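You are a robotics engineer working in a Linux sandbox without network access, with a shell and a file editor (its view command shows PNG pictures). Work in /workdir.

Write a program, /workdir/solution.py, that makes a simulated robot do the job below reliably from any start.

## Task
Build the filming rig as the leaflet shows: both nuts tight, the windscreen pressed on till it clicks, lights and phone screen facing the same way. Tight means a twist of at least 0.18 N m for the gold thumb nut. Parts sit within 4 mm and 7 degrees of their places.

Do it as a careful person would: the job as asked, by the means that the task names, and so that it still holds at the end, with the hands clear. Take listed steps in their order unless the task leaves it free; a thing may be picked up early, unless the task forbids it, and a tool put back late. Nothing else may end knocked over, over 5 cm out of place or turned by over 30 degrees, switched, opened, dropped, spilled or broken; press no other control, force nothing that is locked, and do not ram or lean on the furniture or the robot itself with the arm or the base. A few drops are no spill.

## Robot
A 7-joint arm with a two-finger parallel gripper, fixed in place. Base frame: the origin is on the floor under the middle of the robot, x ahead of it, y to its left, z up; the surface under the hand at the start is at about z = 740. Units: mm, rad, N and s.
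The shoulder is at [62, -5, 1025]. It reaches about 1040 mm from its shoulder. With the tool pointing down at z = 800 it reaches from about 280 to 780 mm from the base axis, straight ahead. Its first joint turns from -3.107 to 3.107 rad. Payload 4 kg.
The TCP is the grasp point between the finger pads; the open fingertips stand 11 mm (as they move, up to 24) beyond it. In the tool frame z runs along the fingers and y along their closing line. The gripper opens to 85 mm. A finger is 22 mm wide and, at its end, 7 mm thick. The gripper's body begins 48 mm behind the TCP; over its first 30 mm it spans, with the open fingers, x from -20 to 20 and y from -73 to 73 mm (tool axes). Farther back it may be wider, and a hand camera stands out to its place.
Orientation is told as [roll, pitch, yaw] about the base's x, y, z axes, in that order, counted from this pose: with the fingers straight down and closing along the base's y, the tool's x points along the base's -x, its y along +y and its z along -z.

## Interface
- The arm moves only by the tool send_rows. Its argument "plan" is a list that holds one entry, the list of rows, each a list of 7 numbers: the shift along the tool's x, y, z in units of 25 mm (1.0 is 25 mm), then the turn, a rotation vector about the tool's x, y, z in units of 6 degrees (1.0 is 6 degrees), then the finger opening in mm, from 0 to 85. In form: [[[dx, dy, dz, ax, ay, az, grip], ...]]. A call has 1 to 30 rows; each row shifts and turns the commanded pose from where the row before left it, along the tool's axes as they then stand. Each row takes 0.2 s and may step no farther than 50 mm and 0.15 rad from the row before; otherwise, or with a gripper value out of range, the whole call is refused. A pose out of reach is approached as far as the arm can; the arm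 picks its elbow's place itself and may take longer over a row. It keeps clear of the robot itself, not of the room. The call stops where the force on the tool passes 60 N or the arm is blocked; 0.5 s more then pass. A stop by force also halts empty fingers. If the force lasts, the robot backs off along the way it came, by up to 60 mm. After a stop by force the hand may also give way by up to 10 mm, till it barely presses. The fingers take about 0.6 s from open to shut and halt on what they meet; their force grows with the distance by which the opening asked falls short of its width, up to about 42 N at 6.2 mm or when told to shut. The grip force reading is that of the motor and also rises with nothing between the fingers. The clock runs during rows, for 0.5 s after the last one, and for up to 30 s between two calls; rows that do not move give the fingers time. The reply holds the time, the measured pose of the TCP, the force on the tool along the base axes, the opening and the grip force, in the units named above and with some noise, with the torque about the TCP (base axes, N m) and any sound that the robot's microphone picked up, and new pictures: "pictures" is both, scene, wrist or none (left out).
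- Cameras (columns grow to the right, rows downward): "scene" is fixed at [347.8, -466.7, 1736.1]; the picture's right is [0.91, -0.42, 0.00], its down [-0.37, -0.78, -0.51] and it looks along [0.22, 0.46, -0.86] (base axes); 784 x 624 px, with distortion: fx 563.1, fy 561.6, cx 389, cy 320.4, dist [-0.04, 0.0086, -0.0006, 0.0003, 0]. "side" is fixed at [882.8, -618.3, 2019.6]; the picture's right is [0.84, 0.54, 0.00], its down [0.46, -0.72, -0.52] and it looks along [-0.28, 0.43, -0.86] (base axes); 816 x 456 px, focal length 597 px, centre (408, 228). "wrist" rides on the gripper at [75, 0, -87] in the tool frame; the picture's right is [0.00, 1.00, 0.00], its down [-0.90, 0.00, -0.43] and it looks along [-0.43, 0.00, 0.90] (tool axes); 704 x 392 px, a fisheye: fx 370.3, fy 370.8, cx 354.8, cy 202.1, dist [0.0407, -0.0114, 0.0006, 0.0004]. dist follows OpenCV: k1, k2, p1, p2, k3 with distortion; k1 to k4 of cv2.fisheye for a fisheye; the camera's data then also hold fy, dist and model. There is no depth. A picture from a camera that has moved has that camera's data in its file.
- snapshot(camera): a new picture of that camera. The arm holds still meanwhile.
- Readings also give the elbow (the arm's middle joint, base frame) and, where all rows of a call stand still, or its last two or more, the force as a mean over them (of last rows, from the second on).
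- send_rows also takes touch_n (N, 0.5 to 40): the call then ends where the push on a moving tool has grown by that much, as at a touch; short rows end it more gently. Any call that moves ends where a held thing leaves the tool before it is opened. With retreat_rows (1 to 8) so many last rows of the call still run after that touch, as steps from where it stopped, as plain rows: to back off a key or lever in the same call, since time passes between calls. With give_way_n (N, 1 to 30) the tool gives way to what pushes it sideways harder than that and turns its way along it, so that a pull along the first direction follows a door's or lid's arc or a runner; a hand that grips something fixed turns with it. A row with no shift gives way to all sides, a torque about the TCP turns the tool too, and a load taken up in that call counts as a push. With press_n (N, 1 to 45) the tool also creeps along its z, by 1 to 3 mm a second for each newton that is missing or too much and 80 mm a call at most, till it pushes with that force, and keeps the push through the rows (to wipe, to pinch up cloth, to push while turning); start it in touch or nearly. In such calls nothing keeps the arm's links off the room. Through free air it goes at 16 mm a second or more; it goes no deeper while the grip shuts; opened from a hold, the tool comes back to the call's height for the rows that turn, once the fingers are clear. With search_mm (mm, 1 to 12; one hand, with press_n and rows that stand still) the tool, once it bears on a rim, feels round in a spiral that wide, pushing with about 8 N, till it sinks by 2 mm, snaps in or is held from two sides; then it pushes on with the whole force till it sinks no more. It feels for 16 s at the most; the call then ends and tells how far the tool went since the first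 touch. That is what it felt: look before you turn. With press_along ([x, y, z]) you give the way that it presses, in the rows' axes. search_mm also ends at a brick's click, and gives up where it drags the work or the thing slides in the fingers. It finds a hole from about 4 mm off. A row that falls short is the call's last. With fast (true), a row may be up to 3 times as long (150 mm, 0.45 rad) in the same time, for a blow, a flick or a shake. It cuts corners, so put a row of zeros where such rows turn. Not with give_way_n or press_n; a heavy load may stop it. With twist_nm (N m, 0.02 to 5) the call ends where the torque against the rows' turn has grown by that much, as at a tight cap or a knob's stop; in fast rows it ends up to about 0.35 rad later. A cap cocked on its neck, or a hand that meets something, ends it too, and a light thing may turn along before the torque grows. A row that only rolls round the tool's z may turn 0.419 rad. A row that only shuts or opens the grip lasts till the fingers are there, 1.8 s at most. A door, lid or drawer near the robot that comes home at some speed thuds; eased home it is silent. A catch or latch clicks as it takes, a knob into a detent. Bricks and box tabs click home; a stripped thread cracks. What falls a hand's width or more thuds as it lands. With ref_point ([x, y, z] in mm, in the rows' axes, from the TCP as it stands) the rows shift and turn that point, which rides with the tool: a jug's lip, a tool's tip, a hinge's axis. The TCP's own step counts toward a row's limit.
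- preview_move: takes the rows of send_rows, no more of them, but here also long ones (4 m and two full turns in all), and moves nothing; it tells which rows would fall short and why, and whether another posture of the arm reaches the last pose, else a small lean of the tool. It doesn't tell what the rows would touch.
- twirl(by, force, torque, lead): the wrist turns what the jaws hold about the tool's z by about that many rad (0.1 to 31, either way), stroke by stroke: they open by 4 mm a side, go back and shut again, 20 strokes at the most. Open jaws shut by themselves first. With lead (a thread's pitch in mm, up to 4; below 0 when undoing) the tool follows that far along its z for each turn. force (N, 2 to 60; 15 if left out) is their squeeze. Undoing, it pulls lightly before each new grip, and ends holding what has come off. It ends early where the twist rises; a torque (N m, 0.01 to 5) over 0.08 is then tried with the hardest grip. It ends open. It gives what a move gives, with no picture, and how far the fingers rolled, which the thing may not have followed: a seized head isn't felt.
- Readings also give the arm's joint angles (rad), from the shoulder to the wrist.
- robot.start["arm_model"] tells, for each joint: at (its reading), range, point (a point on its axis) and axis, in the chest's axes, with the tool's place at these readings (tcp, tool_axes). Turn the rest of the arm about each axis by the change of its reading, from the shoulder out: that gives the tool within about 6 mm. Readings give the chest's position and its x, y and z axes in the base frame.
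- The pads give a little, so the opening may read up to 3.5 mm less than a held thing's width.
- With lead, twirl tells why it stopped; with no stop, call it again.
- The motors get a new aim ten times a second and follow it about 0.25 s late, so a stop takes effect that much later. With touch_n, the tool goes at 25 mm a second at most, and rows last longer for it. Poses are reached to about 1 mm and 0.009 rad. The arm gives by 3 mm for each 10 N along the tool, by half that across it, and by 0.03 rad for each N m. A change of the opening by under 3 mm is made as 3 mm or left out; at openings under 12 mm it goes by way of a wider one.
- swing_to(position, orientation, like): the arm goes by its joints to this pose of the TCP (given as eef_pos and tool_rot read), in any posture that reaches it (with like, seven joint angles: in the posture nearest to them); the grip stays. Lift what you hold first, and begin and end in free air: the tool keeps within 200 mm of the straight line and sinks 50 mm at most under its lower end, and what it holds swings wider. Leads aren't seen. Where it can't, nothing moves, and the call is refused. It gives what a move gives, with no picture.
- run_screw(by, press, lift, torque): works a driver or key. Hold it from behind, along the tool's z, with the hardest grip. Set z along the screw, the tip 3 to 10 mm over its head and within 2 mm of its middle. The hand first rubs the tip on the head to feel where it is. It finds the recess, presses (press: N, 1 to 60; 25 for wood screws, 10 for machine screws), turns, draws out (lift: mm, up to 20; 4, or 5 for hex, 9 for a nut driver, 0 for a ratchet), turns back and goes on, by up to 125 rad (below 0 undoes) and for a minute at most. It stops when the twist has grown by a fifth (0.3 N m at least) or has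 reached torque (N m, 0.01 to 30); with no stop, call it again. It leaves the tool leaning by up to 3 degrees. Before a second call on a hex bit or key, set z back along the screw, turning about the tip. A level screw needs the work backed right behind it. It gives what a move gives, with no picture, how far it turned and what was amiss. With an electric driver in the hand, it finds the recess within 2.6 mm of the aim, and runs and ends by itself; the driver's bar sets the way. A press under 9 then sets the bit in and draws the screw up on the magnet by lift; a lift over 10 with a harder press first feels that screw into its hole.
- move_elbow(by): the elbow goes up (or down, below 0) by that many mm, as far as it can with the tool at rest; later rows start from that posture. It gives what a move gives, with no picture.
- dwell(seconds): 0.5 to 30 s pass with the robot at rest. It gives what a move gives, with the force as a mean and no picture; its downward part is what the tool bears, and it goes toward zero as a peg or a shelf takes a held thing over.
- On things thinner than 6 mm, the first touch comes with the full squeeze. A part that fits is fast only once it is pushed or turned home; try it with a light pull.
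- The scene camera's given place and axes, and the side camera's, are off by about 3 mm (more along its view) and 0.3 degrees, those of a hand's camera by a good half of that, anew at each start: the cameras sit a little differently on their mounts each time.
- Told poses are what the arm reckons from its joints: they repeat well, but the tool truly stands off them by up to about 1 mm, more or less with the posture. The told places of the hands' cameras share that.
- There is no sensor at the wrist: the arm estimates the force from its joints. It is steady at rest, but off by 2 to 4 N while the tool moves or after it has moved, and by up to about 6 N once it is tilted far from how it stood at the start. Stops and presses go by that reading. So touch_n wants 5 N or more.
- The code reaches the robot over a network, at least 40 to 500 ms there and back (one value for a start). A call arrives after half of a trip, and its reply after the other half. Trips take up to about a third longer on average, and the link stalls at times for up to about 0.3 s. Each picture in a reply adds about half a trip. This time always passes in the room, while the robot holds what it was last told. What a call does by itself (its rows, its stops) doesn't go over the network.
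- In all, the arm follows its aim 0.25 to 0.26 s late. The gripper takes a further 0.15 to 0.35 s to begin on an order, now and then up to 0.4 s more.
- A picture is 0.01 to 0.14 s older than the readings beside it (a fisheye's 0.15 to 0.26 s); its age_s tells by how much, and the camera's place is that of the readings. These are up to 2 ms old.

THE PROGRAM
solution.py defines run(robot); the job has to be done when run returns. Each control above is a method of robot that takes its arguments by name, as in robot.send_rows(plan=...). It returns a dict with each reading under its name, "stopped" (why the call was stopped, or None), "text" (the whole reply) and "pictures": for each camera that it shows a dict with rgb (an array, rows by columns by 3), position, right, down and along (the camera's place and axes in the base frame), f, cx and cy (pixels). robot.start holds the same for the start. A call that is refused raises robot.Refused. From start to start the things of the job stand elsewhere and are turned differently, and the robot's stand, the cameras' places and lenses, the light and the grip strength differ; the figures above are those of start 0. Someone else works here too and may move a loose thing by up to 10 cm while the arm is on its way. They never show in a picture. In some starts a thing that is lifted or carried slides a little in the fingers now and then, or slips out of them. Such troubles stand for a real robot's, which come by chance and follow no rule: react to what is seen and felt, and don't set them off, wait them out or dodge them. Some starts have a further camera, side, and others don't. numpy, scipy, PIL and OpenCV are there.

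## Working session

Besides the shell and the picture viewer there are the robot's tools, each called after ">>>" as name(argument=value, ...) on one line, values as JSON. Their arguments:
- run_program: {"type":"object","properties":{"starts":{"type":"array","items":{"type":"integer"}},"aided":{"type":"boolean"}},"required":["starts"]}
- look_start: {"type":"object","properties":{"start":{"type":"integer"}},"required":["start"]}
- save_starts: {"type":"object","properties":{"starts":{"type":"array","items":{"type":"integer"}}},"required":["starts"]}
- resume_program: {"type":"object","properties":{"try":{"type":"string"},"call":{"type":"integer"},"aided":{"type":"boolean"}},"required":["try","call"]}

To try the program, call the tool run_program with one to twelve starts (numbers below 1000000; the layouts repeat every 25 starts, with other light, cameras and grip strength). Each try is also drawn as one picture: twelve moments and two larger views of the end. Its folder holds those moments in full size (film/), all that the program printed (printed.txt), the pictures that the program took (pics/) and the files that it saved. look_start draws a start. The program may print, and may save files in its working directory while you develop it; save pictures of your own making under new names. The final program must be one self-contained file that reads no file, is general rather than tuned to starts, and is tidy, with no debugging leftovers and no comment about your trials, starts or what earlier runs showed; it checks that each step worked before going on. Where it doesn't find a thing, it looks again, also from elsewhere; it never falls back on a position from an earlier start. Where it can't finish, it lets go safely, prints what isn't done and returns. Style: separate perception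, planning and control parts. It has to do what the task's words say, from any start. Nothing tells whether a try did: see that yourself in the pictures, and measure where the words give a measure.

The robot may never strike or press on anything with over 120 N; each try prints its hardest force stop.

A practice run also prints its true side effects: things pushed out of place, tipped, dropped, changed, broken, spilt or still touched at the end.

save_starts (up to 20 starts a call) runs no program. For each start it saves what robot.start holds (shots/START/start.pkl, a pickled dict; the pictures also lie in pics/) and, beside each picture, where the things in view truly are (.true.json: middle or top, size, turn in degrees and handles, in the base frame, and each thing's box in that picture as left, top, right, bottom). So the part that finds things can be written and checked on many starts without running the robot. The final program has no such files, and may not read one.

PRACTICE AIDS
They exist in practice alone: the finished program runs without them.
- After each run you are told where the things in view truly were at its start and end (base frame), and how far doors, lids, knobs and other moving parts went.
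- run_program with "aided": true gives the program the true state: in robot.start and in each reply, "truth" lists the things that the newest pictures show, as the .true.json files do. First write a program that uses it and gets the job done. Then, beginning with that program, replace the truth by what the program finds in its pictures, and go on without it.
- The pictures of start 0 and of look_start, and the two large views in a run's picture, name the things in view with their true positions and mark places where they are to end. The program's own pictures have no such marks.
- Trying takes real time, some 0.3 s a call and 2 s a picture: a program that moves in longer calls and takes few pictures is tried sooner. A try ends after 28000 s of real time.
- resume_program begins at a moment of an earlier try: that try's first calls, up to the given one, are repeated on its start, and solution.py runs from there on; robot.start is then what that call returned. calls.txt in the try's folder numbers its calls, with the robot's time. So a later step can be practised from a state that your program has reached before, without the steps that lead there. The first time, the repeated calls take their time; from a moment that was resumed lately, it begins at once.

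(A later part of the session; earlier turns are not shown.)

View /workdir/tmp/m.png

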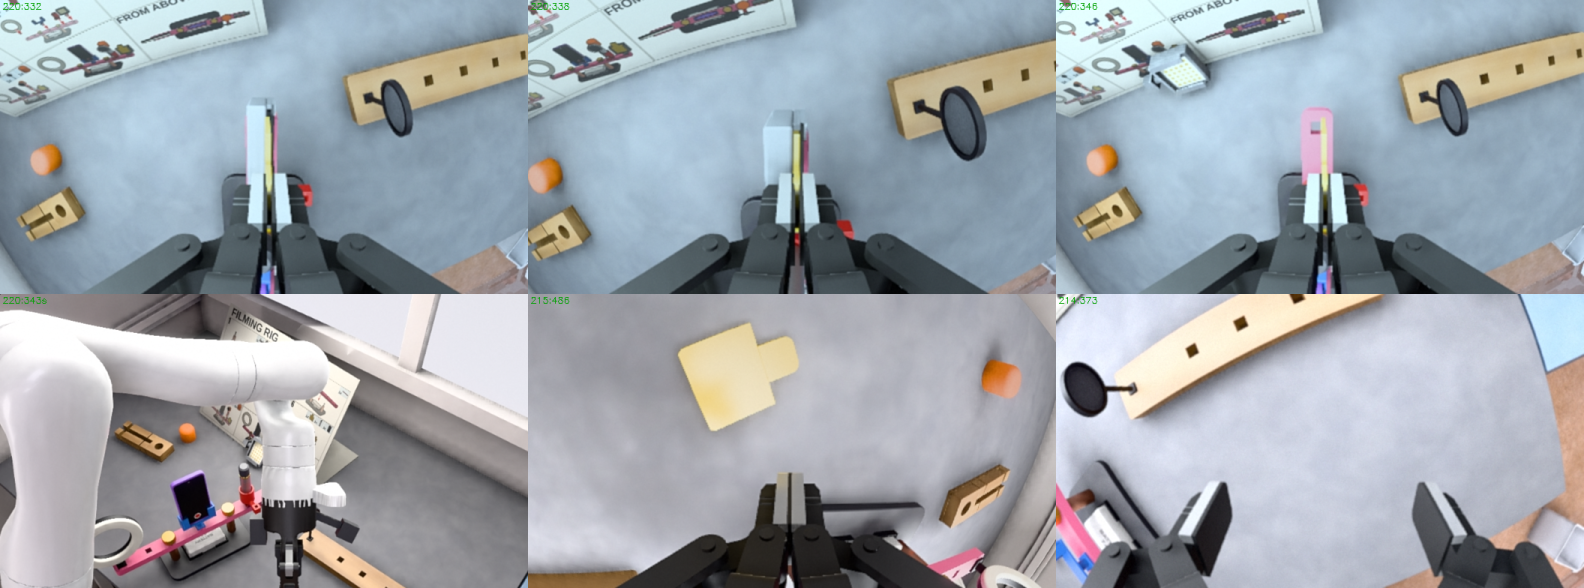

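```bash
cd /workdir; cat src/47_closeup.py; sed -n '/^BASE = /,/^class Seat/p' src/20_parts.py | head -60; cat dev/flat.py dev/drop.py
```

```text
# =====================================================================================
# Perception: following things from close by
# =====================================================================================

RESTING = springs((5, 5, 0.6), (0.002, 0.002, 0.1))
STANDING = springs((5, 5, 0.6), (0.005, 0.005, 0.03))
HOSTING = springs((1.5, 1.5, 0.5), (0.005, 0.005, 0.02))
SEATED = springs((0.8, 0.8, 4), (0.03, 0.03, 0.03))


def visible_share(thing, views, others):
    """How much of a thing the best of the views shows."""
    points = apply(thing.frame, thing.kind.skin[::max(1, len(thing.kind.skin) // 40)])
    others = others.near(thing.middle, thing.kind.radius + 150)
    return max(view.shows(points, others).mean() for view in views)


def refit(world, thing, views):
    """A new fit of a thing that should be about where it was."""
    stiffness = STANDING if thing.seat or is_stored(thing) else RESTING
    others = world.solids(thing)
    fit = examine(thing.kind, thing.frame, views, others, stiffness, (7, 4, 2.5, 2))
    if rating(fit) < 0.6:
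        fit = polished(thing.kind, fit, views, others, stiffness, 2.5)
    return fit


def find_again(world, thing, views, doubt=CERTAIN):
    """Refits a thing; if that rates below `doubt`, it is also searched for round its place."""
    fit = refit(world, thing, views)
    if rating(fit) < doubt and not thing.seat and not is_stored(thing):
        elsewhere = world.search_near(thing.kind, thing.middle, 140, views, thing, *world.riders(thing))
        if rating(elsewhere) > max(1.15 * rating(fit), CONVINCING):
            return replace(elsewhere, frame=thing.kind.nearest_alike(elsewhere.frame, thing.frame))
    return fit


def note_changes(world, views, *left_out, doubt=ABSENT):
    """Checks all that the views show well and takes note of what has been moved.
    Gives the things that were found elsewhere, and those that were not found."""
    moved, gone = [], []
    for thing in world.things:
        near = [view for view in views if norm(view.eye - thing.middle) < 600]
        in_rig = thing.seat or (thing.kind is BASE and world.riders(thing))
        if in_rig or thing in left_out or not near or visible_share(thing, near, world.solids(thing)) < 0.7:
            continue
        fit = find_again(world, thing, near, doubt)
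        if rating(fit) < ABSENT:
            gone.append(thing)
        elif rating(fit) > CONVINCING and displacement(thing, fit.frame) > 8:
            world.move(thing, fit.frame)
            moved.append(thing)
    return moved, gone


def follow_rig(world, views):
    """Finds the base again, together with all that has been fitted to it."""
    base, shape = world.the(BASE), Shape(4)
    parts = [base, *world.riders(base)]
    for part in parts:
        shape.join(part.kind.shape, inv(base.frame) @ part.frame)
    rig = Thing(Kind('rig', shape), base.frame)
    fit = find_again(World(world.table, [rig] + [t for t in world.things if t not in parts]), rig, views)
    if rating(fit) > PRESENT:
        world.move(base, BASE.nearest_alike(fit.frame, base.frame))


def fit_in_seat(world, thing, views):
    return examine(thing.kind, thing.frame, views, world.solids(thing), SEATED)


def has_fallen(world, thing, views):
    """Whether a part of the rig is not seen in its seat, but lies near by."""
    return (rating(fit_in_seat(world, thing, views)) < ABSENT and
            rating(world.search_near(thing.kind, thing.middle, 250, views, thing, *world.riders(thing))) > CONVINCING)


def stands_proud(world, thing, views):
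    """Whether a part of the rig is seen to stand too high in its seat."""
    others = world.solids(thing)
    fits = [examine(thing.kind, shifted(thing.frame, up * Z), views, others, HOSTING) for up in (0, 2, 4, 7, 10, 13, 16)]
    return max(map(rating, fits[2:])) > max(1.08 * max(map(rating, fits[:2])), PRESENT)
BASE = Kind('base', base_shape(), 2)
BATTERY = Kind('battery', Shape(4, 'white').box(90, 46, (0, 24), corner=4.5, bevel=4), 2, (-Z, Y),
               (Hold(Y, 46, (0, 0, 13), (7, 3, 0)), Hold(Z, 24, (0, 0, 12), (10, 4), 3)))
BAR = Kind('bar', bar_shape(), 2, (-Z,), (Hold(Y, 30, (0, 0, 8), (6, 4, 2, 0)),))
NUT = Kind('thumb nut', Shape(2.5, 'gold').rod(28, (0, 15), bevel=1.5), 0, (-Z, Z, X),
           (Hold(None, 28, (0, 0, 8), (5.5, 3.5)), Hold(None, 28, (0, 0, 12), (3.5,), 2), Hold(None, 28, (0, 0, 3), (3.5,), 2)))
NUT_BORE = Shape(1.5).rod(1, (0, 1), weight=0).mouth((0, 0, 0), 9, 4.5, -Z)
RING_LIGHT = Kind('ring light', pegged('dark', 17).hoop(81 * Z, 130, 86, 18.4, 4.3, 'grey'), 1, (Y, -Y),
                  (Hold(Y, 18.4, (0, 0, 135), (14,)), Hold(X, 22, (54, 0, 81), (8, 3, -1), 3),
                   Hold(X, 22, (-54, 0, 81), (8, 3, -1), 3)), {-1: 'white', 1: 'dark'})
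CRADLE = Kind('phone cradle', cradle_shape(), 2, (-Z, Y + 0.02 * Z, Z, X, X - Z),
              (Hold(X, 77, (0, 0, 37), (12, 6, 2, -1)), Hold(Y, 18, (30, 0, 38), (10, 4), 2),
               Hold(Y, 18, (-30, 0, 38), (10, 4), 2)))
FILL_LIGHT = Kind('fill light', fill_light_shape(), 1, (-Z, -Y, Y + 0.02 * Z, X, -X, Z),
                  (Hold(X, 62, (0, 0, 54), (5, 2, -1)), Hold(X, 62, (0, 0, 42), (8, 2, -1)),
                   Hold(Y, 13.1, (0, 2.25, 50), (10, 4), 1), Hold(Y, 20.4, (26, -1.4, 48), (12,), 1.5),
                   Hold(Y, 20.4, (-26, -1.4, 48), (12,), 1.5)), {-1: 'any'})
MOUNT = Kind('microphone mount', mount_shape(), 1, ((0, -0.53, -0.85), (1, -0.2, 0), (-1, -0.2, 0), Z, -Z),
             (Hold(X, 32, (0, 0, 32), (12, 7, 2)), Hold(Y, 32, (0, 0, 38), (8, 4, 0), 2)))
FILTER = Kind('light filter', Shape(3, 'yellow').box(54, 3, (0, 45), axis='y', corner=1)
              .box(23.5, 3, (38, 68), axis='y', corner=5), 2, (Y,),
              (Hold(Y, 3, (0, 0, 59), (8, 5, 2)), Hold(X, 23.5, (0, 0, 58), (6, 0, -4, -7), 4)))
MICROPHONE = Kind('microphone', Shape(3, 'any').rod(21.6, (0, 72)).rod(21.6, (72, 102), bevel=3.5, colour='dusk')
                  .rod(21, (101, 102.4), weight=0, colour='grey'), 0, (-Z, X),
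                  (Hold(None, 21.6, (0, 0, 85), (12, 6, 1)),))
PHONE = Kind('phone', Shape(4, 'purple').box(68, 9, (0, 136), axis='y', corner=9, bevel=2)
             .mouth((0, -4.5, 68), 62.4, 6, -Y, depth=127), 1, (Y, -Y),
             (Hold(X, 68, (0, 0, 116), (14,)), Hold(Y, 9, (0, 0, 118), (14,), 0.5),
              Hold(X, 68, (0, 0, 80), (2, -1, -4), 3)), {-1: 'not purple'})
POP_SHIELD = Kind('pop shield', pop_shield_shape(), 2, (Y + 0.03 * Z,),
                  (Hold(Y, 6, (0, 0, 88), (12, 6)), Hold(X, 54, (0, 0, 76), (8, 1, -2, -5.5), 3)))
WINDSCREEN = Kind('windscreen', Shape(3, 'orange').rod(40, (0, 40), bevel=(0.5, 9.5)).mouth((0, 0, 0), 22, 11, -Z),
                  0, (-Z, Z, X), (Hold(None, 40, (0, 0, 24), (12, 8, 3)),))

# Where the blocks keep parts: the part, the block, and the place in the block's frame.
STORES = [(kind, PEG_BLOCK, (x, 0, 22)) for kind in (RING_LIGHT, POP_SHIELD) for x in (135, -135)]
STORES += [(kind, SLOTTED_BLOCK, (side * x, 0, 6))
           for kind, x in ((PHONE, 61), (FILTER, -9), (MICROPHONE, -55)) for side in (1, -1)]


@dataclass(eq=False)
class Seat:
exec(open('/workdir/dev/lib.py').read())
rng=np.random.default_rng(int(sys.argv[1]))
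for si in map(int,sys.argv[2].split(',')):
  for r in sys.argv[3:] or ['128','142','148','154','168']:
    S=states('025_start'+r); seat=SEATS[si]; W=wof(S['end'][1]); k=seat.kind
    W0=wof(S[4][1])
    W.things=[t for t in W.things if not t.seat or SEATS.index(t.seat)<si]+[t for t in W0.things if not t.seat and t.kind in [s.kind for s in SEATS[si:]]]
    W.origins={t.kind:t.frame[:3,3] for t in W0.things}; t=W.loose(k)[0]; sp=Space(W,t)
    for _ in range(999):
        f=k.resting(k.downs[rng.integers(k.stands,len(k.downs))],t.middle[:2]+rng.normal(0,80,2),rng.uniform(0,7))
        if sp.clearance(part_body(k),shifted(f,3*Z))>3 and W.inset(apply(f,k.skin)).min()>20: break
    t.frame=f; out=[]
    for _ in range(3):
        out.append('r%d'%norm(t.middle[:2]-SHOULDER[:2])); c=chain(W,t,seat); out+=c
        if c[-1]!='NONE': break
        p=plan_shove(W,t)
        if not p: out.append('NOSHOVE'); break
        d=p[2][:3,3]-p[1][:3,3]; t.frame=shifted(t.frame,d-6*unit(d)); out.append('shove')
    print(k.name[:7],r,' '.join(out),flush=True)
# dev: lays chosen parts flat and forgets them, once each, to practise the recovery
DROPS = {RING_LIGHT, PHONE, FILTER, POP_SHIELD, MICROPHONE}
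_take = Worker.take
def _dropping(w, thing, grasp):
    ok = _take(w, thing, grasp)
    if ok and thing.kind in DROPS:
        DROPS.discard(thing.kind)
        w.lay_down(); note('DROPPED', thing.kind.name)
        w.lose(w.world.loose(thing.kind)[0])
    return ok
Worker.take = _dropping
```

View /workdir/runs/030_start214/film/09_1323s.png

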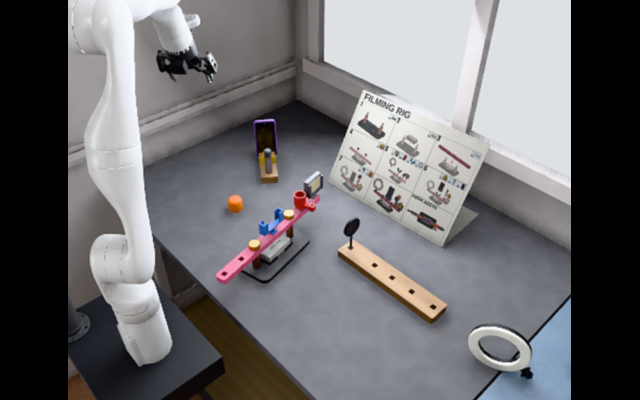

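```bash
cd /workdir; awk -F'[][]' '$2>=352' runs/030_start220/notes.txt | grep -E "host|seated|NEAR|FALLEN|Setback" | cut -c1-60 | sed 's/fill light/fill/; s/ \[.*//; s/  */ /g' | awk 'NR<=22 || /Setback|seated fill|NEAR fill|FALLEN/' | tr '\n' ';' | cut -c1-2600; echo; grep -h "host fill" runs/029*/notes.txt runs/030_start21*/notes.txt | sed 's/.*light //; s/ .*//' | sort | tr '\n' ' '; sed -n 1,125p src/45_world.py
```

```text
[354] host fill 0.15(0.36/0.44/140);[362] host fill 0.06(0.31/0.20/135);[380] NEAR rig 0.14(0.19/0.75/2127);[383] host fill 0.10(0.15/0.70/215);[383] seated fill 0.07(0.10/0.71/296);[383] NEAR fill 0.28(0.38/0.75/296);[383] host fill 0.04(0.06/0.72/293);[383] host fill 0.06(0.08/0.72/289);[383] host fill 0.06(0.09/0.71/289);[383] host fill 0.06(0.09/0.70/288);[383] host fill 0.07(0.10/0.69/284);[383] host fill 0.06(0.09/0.68/283);[383] host fill 0.07(0.10/0.68/299);[385] host fill 0.12(0.19/0.64/259);[393] host fill 0.13(0.21/0.61/303);[401] host fill 0.11(0.33/0.34/198);[409] host fill 0.10(0.32/0.33/196);[427] NEAR rig 0.10(0.17/0.59/1834);[430] host fill 0.10(0.15/0.70/214);[430] seated fill 0.07(0.10/0.71/297);[430] NEAR fill 0.26(0.36/0.75/302);[430] host fill 0.05(0.06/0.72/272);[462] Setback: the light filter did not go in.;[551] seated fill 0.07(0.10/0.72/294);[551] NEAR fill 0.28(0.39/0.75/139);[577] seated fill 0.06(0.09/0.71/289);[577] NEAR fill 0.26(0.36/0.75/301);[631] seated fill 0.05(0.07/0.72/283);[631] NEAR fill 0.27(0.36/0.75/287);[680] seated fill 0.07(0.10/0.72/304);[680] NEAR fill 0.27(0.36/0.75/316);[714] Setback: the light filter did not go in.;[803] seated fill 0.07(0.10/0.72/290);[803] NEAR fill 0.34(0.47/0.75/213);[829] seated fill 0.06(0.09/0.72/290);[829] NEAR fill 0.16(0.24/0.66/278);[883] seated fill 0.06(0.09/0.72/290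);[883] NEAR fill 0.27(0.36/0.75/290);[930] seated fill 0.06(0.09/0.71/295);[930] NEAR fill 0.26(0.35/0.75/313);[962] Setback: the light filter did not go in.;[1014] seated fill 0.07(0.10/0.71/293);[1014] NEAR fill 0.21(0.29/0.75/127);[1040] seated fill 0.06(0.08/0.72/291);[1040] NEAR fill 0.26(0.35/0.75/304);[1092] seated fill 0.07(0.10/0.72/293);[1092] NEAR fill 0.27(0.37/0.75/297);[1139] seated fill 0.06(0.09/0.71/291);[1139] NEAR fill 0.27(0.36/0.75/304);[1171] Setback: the light filter did not go in.;[1235] seated fill 0.07(0.09/0.71/291);[1235] NEAR fill 0.27(0.37/0.75/249);[1261] seated fill 0.06(0.09/0.71/291);[1261] NEAR fill 0.14(0.19/0.75/289);[1313] seated fill 0.06(0.08/0.71/287);[1313] NEAR fill 0.28(0.38/0.75/302);[1360] seated fill 0.06(0.09/0.72/291);[1360] NEAR fill 0.15(0.21/0.71/294);[1392] Setback: the light filter did not go in.;[1430] seated fill 0.07(0.10/0.71/291);[1430] NEAR fill 0.29(0.40/0.75/261);[1456] seated fill 0.07(0.10/0.72/289);[1456] NEAR fill 0.26(0.36/0.75/299);[1508] seated fill 0.06(0.08/0.71/290);[1508] NEAR fill 0.21(0.28/0.75/272);[1555] seated fill 0.07(0.10/0.71/292);[1555] NEAR fill 0.16(0.25/0.66/278);[1587] Setback: the light filter did not go in.;[1639] seated f

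0.00(0.00/0.00/0) 0.00(0.00/0.00/0) 0.00(0.00/0.00/0) 0.00(0.00/0.00/0) 0.00(0.00/0.00/0) 0.00(0.00/0.00/0) 0.00(0.00/0.00/0) 0.00(0.00/0.00/0) 0.00(0.00/0.00/0) 0.00(0.00/0.00/0) 0.00(0.00/0.00/0) 0.00(0.00/0.00/0) 0.00(0.69/0.00/19) 0.01(0.71/0.02/38) 0.06(0.70/0.10/37) 0.07(0.53/0.17/24) 0.08(0.55/0.17/24) 0.08(0.58/0.17/24) 0.09(0.63/0.17/24) 0.11(0.59/0.22/25) 0.11(0.60/0.22/25) 0.11(0.64/0.22/25) 0.11(0.71/0.17/43) 0.12(0.68/0.21/42) 0.12(0.70/0.20/42) 0.13(0.67/0.22/45) 0.14(0.66/0.24/45) 0.15(0.66/0.25/44) 0.16(0.25/0.66/174) 0.17(0.29/0.61/130) 0.17(0.29/0.62/130) 0.17(0.29/0.64/102) 0.18(0.30/0.62/138) 0.18(0.31/0.62/128) 0.18(0.33/0.56/199) 0.21(0.32/0.68/270) 0.21(0.40/0.54/202) 0.22(0.33/0.68/269) 0.22(0.33/0.68/274) 0.22(0.34/0.68/193) 0.22(0.34/0.69/189) 0.22(0.41/0.56/202) 0.23(0.34/0.68/267) 0.23(0.34/0.68/269) 0.23(0.34/0.70/192) 0.23(0.35/0.68/197) 0.23(0.35/0.75/38) 0.23(0.37/0.64/187) 0.23(0.37/0.73/37) 0.23(0.38/0.63/172) 0.23(0.39/0.61/124) 0.23(0.46/0.52/199) 0.24(0.35/0.71/158) 0.24(0.36/0.75/44) 0.24(0.37/0.66/194) 0.24(0.39/0.63/172) 0.24(0.42/0.60/111) 0.24(0.45/0.56/101) 0.24(0.45/0.58/104) 0.25(0.36/0.70/183) 0.25(0.36/0.71/159) 0.25(0.37/0.70/191) 0.25(0.37/0.71/156) 0.25(0.38/0.69/262) 0.25(0.38/0.69/263) 0.25(0.40/0.66/75) 0.25(0.41/0.62/163) 0.25(0.42/0.64/70) 0.26(0.37/0.70/403) 0.26(0.38/0.69/263) 0.26(0.38/0.70/263) 0.27(0.39/0.70/263) 0.27(0.40/0.68/190) 0.27(0.44/0.64/199) 0.28(0.39/0.73/168) 0.28(0.46/0.66/61) 0.28(0.46/0.67/63) 0.29(0.41/0.73/165) 0.29(0.41/0.73/165) 0.29(0.42/0.71/396) 0.29(0.45/0.67/193) 0.29(0.46/0.65/198) 0.29(0.48/0.62/190) 0.29(0.48/0.62/196) 0.30(0.45/0.69/259) 0.30(0.45/0.69/261) 0.30(0.47/0.66/193) 0.30(0.51/0.60/156) 0.30(0.53/0.60/156) 0.31(0.46/0.68/259) 0.31(0.46/0.69/261) 0.31(0.47/0.69/258) 0.31(0.53/0.68/40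) 0.31(0.64/0.52/96) 0.32(0.46/0.72/386) 0.32(0.46/0.75/65) 0.32(0.47/0.71/166) 0.32(0.47/0.75/64) 0.32(0.52/0.63/190) 0.33(0.49/0.75/56) 0.33(0.51/0.66/201) 0.33(0.55/0.63/134) 0.33(0.63/0.55/99) 0.33(0.66/0.53/92) 0.34(0.51/0.68/261) 0.34(0.52/0.68/261) 0.34(0.52/0.68/261) 0.34(0.63/0.57/124) 0.35(0.49/0.72/385) 0.35(0.49/0.74/167) 0.35(0.52/0.69/261) 0.35(0.52/0.69/262) 0.36(0.59/0.64/205) 0.38(0.57/0.75/53) 0.38(0.58/0.68/162) 0.38(0.67/0.59/120) 0.39(0.57/0.69/245) 0.39(0.66/0.68/41) 0.40(0.59/0.69/245) 0.40(0.60/0.69/245) 0.40(0.60/0.69/247) 0.40(0.66/0.63/190) 0.40(0.68/0.62/178) 0.41(0.59/0.71/385) 0.41(0.61/0.69/246) 0.42(0.59/0.74/169) 0.42(0.62/0.70/162) 0.42(0.64/0.67/194) 0.42(0.71/0.69/36) 0.43(0.59/0.75/307) 0.43(0.64/0.69/237) 0.43(0.65/0.75/48) 0.43(0.69/0.65/190) 0.43(0.71/0.69/41) 0.44(0.61/0.75/107) 0.44(0.61/0.75/142) 0.44(0.65/0.69/237) 0.44(0.68/0.66/198) 0.45(0.61/0.75/232) 0.45(0.62/0.75/230) 0.45(0.63/0.73/387) 0.45(0.65/0.71/238) 0.45(0.66/0.70/232) 0.45(0.66/0.70/235) 0.45(0.67/0.69/236) 0.45(0.67/0.75/49) 0.45(0.68/0.68/200) 0.46(0.63/0.75/187) 0.46(0.63/0.75/221) 0.46(0.63/0.75/221) 0.46(0.63/0.75/243) 0.46(0.65/0.73/377) 0.46(0.66/0.71/237) 0.46(0.67/0.70/229) 0.46(0.67/0.70/231) 0.46(0.67/0.70/238) 0.46(0.69/0.75/47) 0.47(0.64/0.75/179) 0.47(0.64/0.75/259) 0.47(0.65/0.75/199) 0.47(0.68/0.72/160) 0.47(0.69/0.70/193) 0.48(0.66/0.75/186) 0.48(0.66/0.75/221) 0.48(0.66/0.75/275) 0.48(0.73/0.75/42) 0.48(0.73/0.75/47) 0.48(0.74/0.67/194) 0.49(0.66/0.75/261) 0.49(0.67/0.75/202) 0.49(0.67/0.75/212) 0.49(0.67/0.75/258) 0.49(0.68/0.74/169) 0.49(0.68/0.75/148) 0.49(0.69/0.75/141) 0.49(0.74/0.75/44) 0.49(0.76/0.66/178) 0.49(0.76/0.66/190) 0.50(0.68/0.75/228) 0.50(0.68/0.75/250) 0.50(0.69/0.75/149) 0.50(0.69/0.75/219) 0.50(0.78/0.66/185) 0.51(0.69/0.75/267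) 0.51(0.69/0.75/270) 0.51(0.70/0.75/214) 0.52(0.71/0.75/264) 0.52(0.73/0.74/162) 0.52(0.76/0.71/192) 0.53(0.72/0.75/194) 0.53(0.78/0.70/192) 
# =====================================================================================
# Perception: the picture of the whole table
# =====================================================================================

WANTED = (BAR, PEG_BLOCK, SLOTTED_BLOCK, BASE, RING_LIGHT, POP_SHIELD, PHONE, FILTER, MICROPHONE,
          CRADLE, MOUNT, WINDSCREEN, NUT, NUT, LEAFLET, BATTERY, FILL_LIGHT)
ABSENT, PRESENT, CONVINCING, CERTAIN = 0.15, 0.25, 0.34, 0.45    # ratings of a fit


def is_stored(thing):
    """Whether a part stands in one of the blocks."""
    return (not thing.seat and any(kind is thing.kind for kind, _, _ in STORES)
            and tilt_of(thing.frame) < 0.3 and thing.frame[2, 3] > TABLE_Z + 3)


def displacement(thing, frame):
    """How far, at the most, a thing's surface is from where it would be at this frame."""
    points = thing.kind.skin * (1 if thing.kind.turns else Z)
    return norm(apply(frame, points) - apply(thing.frame, points)).max()


@dataclass
class World:
    """The table and the things that have been found on it."""
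    table: np.ndarray = None
    things: list = field(default_factory=list)
    origins: dict = field(default_factory=dict)    # where each sort of thing was first found
    caution: float = 1.0                           # the share of its usual distance that the hand keeps from things

    def copy(self):
        return replace(self, things=[replace(thing) for thing in self.things])

    def with_moved(self, thing, frame):
        """A copy in which the thing stands at this frame, and the thing's counterpart in it."""
        world = self.copy()
        twin = world.things[self.things.index(thing)]
        world.move(twin, frame)
        return world, twin

    def loose(self, kind):
        return [thing for thing in self.all(kind) if not thing.seat]

    def open_seats(self):
        return [seat for seat in SEATS if not any(thing.seat is seat for thing in self.things)]

    def all(self, kind):
        return [thing for thing in self.things if thing.kind is kind]

    def the(self, kind):
        return self.all(kind)[0]

    def missing(self):
        return [kind for i, kind in enumerate(WANTED) if WANTED[:i + 1].count(kind) > len(self.all(kind))]

    def lacks_parts(self):
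        return any(kind.holds or kind is BASE for kind in self.missing())

    def solids(self, *left_out):
        return Solids.union([thing.solids for thing in self.things if thing not in left_out])

    def riders(self, thing):
        """What goes along when this thing is moved."""
        direct = [t for t in self.things if (t.seat.host is thing.kind if t.seat else
                                             is_stored(t) and any(s[:2] == (t.kind, thing.kind) for s in STORES))]
        return direct + [t for rider in direct for t in self.riders(rider)]

    def move(self, thing, frame):
        change = frame @ inv(thing.frame)
        for t in (thing, *self.riders(thing)):
            t.frame = pose(apply(change, t.frame[:3, 3]), turn(rotvec_of(change[:3, :3] @ t.frame[:3, :3])))

    def ready_seats(self, kind):
        """The open seats for a part whose host is in the rig, each with its pose."""
        hosts = [thing for thing in self.things if thing.seat or thing.kind is BASE]
        return [(seat, host.frame @ pose(seat.place)) for seat in self.open_seats() if seat.kind is kind
                for host in hosts if host.kind is seat.host]

    def add(self, kind, frame):
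        """Takes in a thing that has been found; a push-fit part that sits in its seat counts as part of the rig."""
        thing = Thing(kind, frame)
        self.origins.setdefault(kind, frame[:3, 3])
        for seat, home in self.ready_seats(kind):
            if seat.push and displacement(thing, kind.nearest_alike(home, frame)) < 5:
                thing = Thing(kind, home, seat)
        self.things.append(thing)

    def strike_off(self, thing):
        gone = (thing, *self.riders(thing))
        self.things = [t for t in self.things if t not in gone]

    def inset(self, places):
        """How far these places lie within the table's edges."""
        local = (places[..., :2] - self.table[:2, 3]) @ self.table[:2, :2]
        return (TABLE.size[:2] / 2 - np.abs(local)).min(-1)

    def find_table(self, views, bearing):
        guess = SHOULDER + 600 * heading(bearing)
        plane = Field(views, guess - 1150, guess + 1150, 8, Solids())
        fit = search(TABLE, plane, Solids(), lambda places: norm(places - guess[:2]) < 400)
        if rating(fit) > 0.25:
            away = (fit.frame[:3, 3] - SHOULDER) @ fit.frame[:3, 1] > 0
            self.table = fit.frame if away else fit.frame @ HALF_TURN

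    def search_berths(self, kind, views):
        """The best fit of a part among the places where the blocks or the rig hold it."""
        berths = [block.frame @ pose(place) for stored, block_kind, place in STORES if stored is kind
                  for block in self.all(block_kind)] + [home for _, home in self.ready_seats(kind)]
        frames = [berth @ pose(rot=turn(i * math.pi / 2 * Z)) for berth in berths for i in range(4 // (kind.turns or 4))]
        others = self.solids()
        return max((examine(kind, frame, views, others, STORED) for frame in frames), key=rating, default=Fit(np.eye(4)))

    def search_near(self, kind, place, radius, views, *left_out):
        """The best fit of a thing round a place. The table's edges easily pass for a thing's, so fits there count less."""
        others, reach = self.solids(*left_out), radius + kind.radius + 15
        plane = Field(views, place - reach, place + reach, 4 if kind.large else 2, others)

        def allowed(places):
            return (norm(places - place[:2]) < radius) & (self.inset(places) > 0)

        def best(propped):
            fit = search(kind, plane, others, allowed, propped)
            return replace(fit, score=fit.score * (0.7 if self.inset(apply(fit.frame, kind.skin)).min() < 8 else 1))

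        lying = best(False)
```

```bash
cd /workdir; sed -n 125,169p src/45_world.py; sed -n '/^class Hold/,/^def /p' src/20_parts.py | head -75; grep -hE "seated" runs/02[4-9]*/notes.txt runs/030_start21*/notes.txt | sed 's/^\[[0-9]*\] *seated //; s/ \[.*//' | awk '{v=$NF; sub(/\(.*/,"",v); if (v<0.22) print}' | tr '\n' ';'
```

```text
        lying = best(False)
        propped = lying if rating(lying) > 0.55 or kind.large else best(True)
        return propped if rating(propped) > 1.15 * rating(lying) else lying

    def search_table(self, kind, plane):
        """The best fit of a thing anywhere on the table; doubtful places are searched more closely."""
        best, tried = Fit(np.eye(4)), [SHOULDER[:2]]

        def allowed(places):
            untried = (norm(places[:, None] - tried) > 70).all(1)
            return untried & (self.inset(places) > (0.7 * kind.size[1] if kind.large else 35))

        while rating(best) < CONVINCING and len(tried) < 5:
            fit = search(kind, plane, self.solids(), allowed)
            if rating(fit) > CERTAIN or not fit.amount:
                return max(best, fit, key=rating)
            place = apply(fit.frame, kind.middle)
            best = max(best, fit, self.search_near(kind, place, 70, plane.views), key=rating)
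            tried.append(place[:2])
        return best

    def find_missing(self, views, kinds=WANTED, convincing=CONVINCING):
        """Searches the blocks and the whole table for what has not been found yet."""
        corners, fields = apply(self.table, TABLE.skin), {}
        for kind in [kind for kind in self.missing() if kind in kinds]:
            fit = self.search_berths(kind, views)
            if rating(fit) < (0.85 * convincing if is_stored(Thing(kind, fit.frame)) else CERTAIN):
                cell, border = (4, 200) if kind.large else (2.5, 50)
                if cell not in fields:
                    fields[cell] = Field(views, corners.min(0) - border, corners.max(0) + border, cell, self.solids())
                fit = max(fit, self.search_table(kind, fields[cell]), key=rating)
                if rating(fit) < convincing:
                    continue
            self.add(kind, fit.frame)


def survey(views, bearing):
    """Finds the table, which lies toward the bearing, and the things on it; also gives how the hand camera sits."""
    world, mount_error = World(), calibrate(views)
    world.find_table(views, bearing)
    if world.table is not None:
        world.find_missing(views, (BAR, PEG_BLOCK, SLOTTED_BLOCK))
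        mount_error = calibrate(views, world.things)
        world.find_missing(views)
    return world, mount_error
class Hold:
    """A way to take a part: the fingers close along `axis` (None: any way across z) on the spot."""
    axis: np.ndarray
    width: float
    spot: tuple
    depths: tuple          # how far the fingertips may go beyond the spot, best first
    cost: float = 0.0


@dataclass(eq=False)
class Kind:
    """A sort of thing. Its frame has z up and the front toward -y when it sits in the rig."""
    name: str
    shape: Shape
    turns: int = 1                                   # it looks the same so many times in a turn about z; 0: round
    downs: tuple = (-Z,)                             # its directions that may point down when it lies on the table
    holds: tuple = ()
    faces: dict = field(default_factory=dict)        # colours of the front (-1) and back (1), if they differ

    def __post_init__(self):
        corners = self.shape.skin(25)[0]
        self.middle, self.size = (corners.max(0) + corners.min(0)) / 2, np.ptp(corners, axis=0)
        self.radius = norm(corners - self.middle).max()
        self.skin, self.normals, prisms = self.shape.skin(max(4.0, self.radius / 14))
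        self.paint = np.array([self.shape.colours[i] for i in prisms], dtype='U12')
        for side, colour in self.faces.items():
            self.paint[self.normals[:, 1] * side > 0.95] = colour

    @property
    def stands(self):
        """Whether the first of its ways to rest on the table is about upright."""
        return bool(unit(self.downs[0])[2] < -0.8)

    @property
    def large(self):
        return bool(self.size[0] > 150)

    def alike(self, frame):
        """All poses that cannot be told from this one."""
        count = self.turns or 12
        return [frame @ pose(rot=turn(2 * math.pi * i / count * Z)) for i in range(count)]

    def nearest_alike(self, frame, other):
        return min(self.alike(frame), key=lambda alike: angle_between(alike, other))

    def resting(self, down, place=(0, 0), yaw=0.0):
        """Its pose when it lies on the table with its middle over the place."""
        rot = turn(yaw * Z) @ turn(swing_between(unit(down), -Z))
        x, y, _ = rot @ self.middle
        return pose((place[0] - x, place[1] - y, TABLE_Z - (self.skin @ rot[2]).min()), rot)


@dataclass(eq=False)
class Thing:
    kind: Kind
    frame: np.ndarray
    seat: object = None    # set once it is part of the rig
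    failed: tuple = ()     # tool poses, in its frame, of grasps that did not work
    checked: bool = False  # whether its fit in the rig has been tried

    @property
    def middle(self):
        return apply(self.frame, self.kind.middle)

    @property
    def solids(self):
        return self.kind.shape.solids.moved(self.frame)


def pegged(colour, neck_top):
fill light 0.16(0.23/0.73/117);fill light 0.07(0.11/0.69/224);fill light 0.17(0.70/0.26/62);fill light 0.19(0.68/0.30/64);fill light 0.17(0.68/0.27/63);fill light 0.15(0.67/0.25/59);fill light 0.14(0.67/0.23/61);microphone mount 0.02(0.13/0.14/143);light filter 0.00(0.00/0.00/0);fill light 0.01(0.71/0.02/38);fill light 0.13(0.68/0.21/45);fill light 0.12(0.69/0.19/46);fill light 0.13(0.71/0.21/43);
```

```bash
cd /workdir; for f in runs/0[123]*/notes.txt; do awk -v f=$(echo $f | cut -c6-17) '/\] take /{k=$3} /load SLIP/{s=$0; n=NR} /enter/ && NR==n+1 {sub(/.*SLIP/,"",s); print f, k, s, $3, $(NF-2), $(NF-3), $(NF-4)}' $f; done | sed 's/  */ /g' | cut -c1-150 | head -30; sed -n '/^def tip_reach/,/^def wrist_shape/p' src/20_parts.py; grep -n "def can_roll" -A4 src/*.py
```

```text
025_start126 phone [-1.33 0. 2.61] [-0.02 0.01 -0.02] T[-1.3 0.2 2.4] t1 True -2.25 short False]
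025_start128 phone [-36.56 0.01 -11.4 ] [ -0.01 -14.69 0. ] T[-0.5 20.3 9.9] t1 True -0.55 short False]
025_start151 phone [17.27 0.02 13.15] [-0.08 9.04 0.15] T[-2.4 -9.5 3.3] t0 True 1.63 short False]
025_start154 light [-0.01 0.08 -0.29] [-0.06 -0.04 0.07] T[ 1.4 -1.6 1.2] t0 False 33.82 short False]
025_start154 light [ 0.8 0.04 -0.71] [-0.04 0.01 0.08] T[ 0.7 -2.6 -0.1] t1 False 34.52 short False]
025_start154 pop [ 1.87 -0.15 1.36] [ 0.06 -0.02 -0.09] T[ 0.5 -3.1 -0.2] t0 True 0.77 [ 1.49
028_start168 ring [-10.92 0.15 6.85] [-0.03 -3.25 0.02] T[-3.2 0.1 1.1] t13 False 6.36 short True]
029_start203 light [-0.31 -0.07 -2.4 ] [ 0.03 -1.48 0.09] T[-0.2 0.5 -0.5] t0 False 31.82 short False]
030_start216 light [-1.36 -0.17 -6.36] [ 0.13 -1.52 -0.05] T[-0.3 1.3 0.1] t0 False 26.58 short False]
030_start220 light [-7.03 0.15 2.16] [-0.08 -6.96 0.05] T[2.9 0.5 2.9] t0 False -0.5 short False]
def tip_reach(opening):
    """How far the fingertips stand beyond the TCP."""
    return math.sqrt(54.02 ** 2 - (opening / 2 - 6.82) ** 2) - 29.46


def finger_shape(opening):
    shape, tip, inner = Shape(3), tip_reach(opening), opening / 2
    for side in (1, -1):
        shape.box(22, (side * inner, side * (inner + 1.4)), (tip - 37.3, tip), weight=0.3)
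        shape.box(22, (side * (inner + 1.4), side * (inner + 7)), (tip - 37.3, tip))
        shape.box(16, (side * (inner + 7.1), side * (inner + 14)), (tip - 45, tip - 7), weight=0)
        shape.box(40, (side * (inner + 2), side * (inner + 19)), (tip - 58, tip - 38), weight=0)
        shape.box(28, (side * (inner + 17), side * (inner + 33)), (tip - 58, tip - 41), axis='x', corner=6, weight=0)
        for width, near, far in ((28, (inner + 25.5, tip - 50), (59, -65 - 0.26 * opening)),
                                 (40, (inner + 8, tip - 45), (13, -75))):
            near, far = (np.array([0, side * y, z]) for y, z in (near, far))
            shape.prism((near + far) / 2, (width, 15, norm(far - near) + 8), weight=0,
                        rot=turn(swing_between(Z, unit(near - far))))
    return shape.box(40, 136, (-95, -58), weight=0)


def finger_back_shape(opening, side):
    """A finger as it looks from outside, along the closing line: a grey pad screwed to a dark bracket."""
    shape, tip, back = Shape(2, 'dark'), tip_reach(opening), opening / 2 + 7
    shape.box(22, (side * (back - 2), side * back), (tip - 37.3, tip), axis='y', corner=4, colour='grey')
    shape.box(14, (side * back, side * (back + 3)), (tip - 45, tip - 5.7))
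    shape.box(25, (side * back, side * (back + 15)), (tip - 50, tip - 38), weight=0.4)
    for screw in (14, 30):
        shape.mouth((0, side * (back + 5), tip - screw), 6, 3, side * Y)
    return shape


def wrist_shape():
src/48_load.py:19:def can_roll(kind, in_hand):
src/48_load.py-20-    return kind in ROLL_AXES and abs(in_hand[1, :3] @ ROLL_AXES[kind][0]) < 0.7
src/48_load.py-21-
src/48_load.py-22-
src/48_load.py-23-def edge_support(shape, view, ridges, frame, slides):
```

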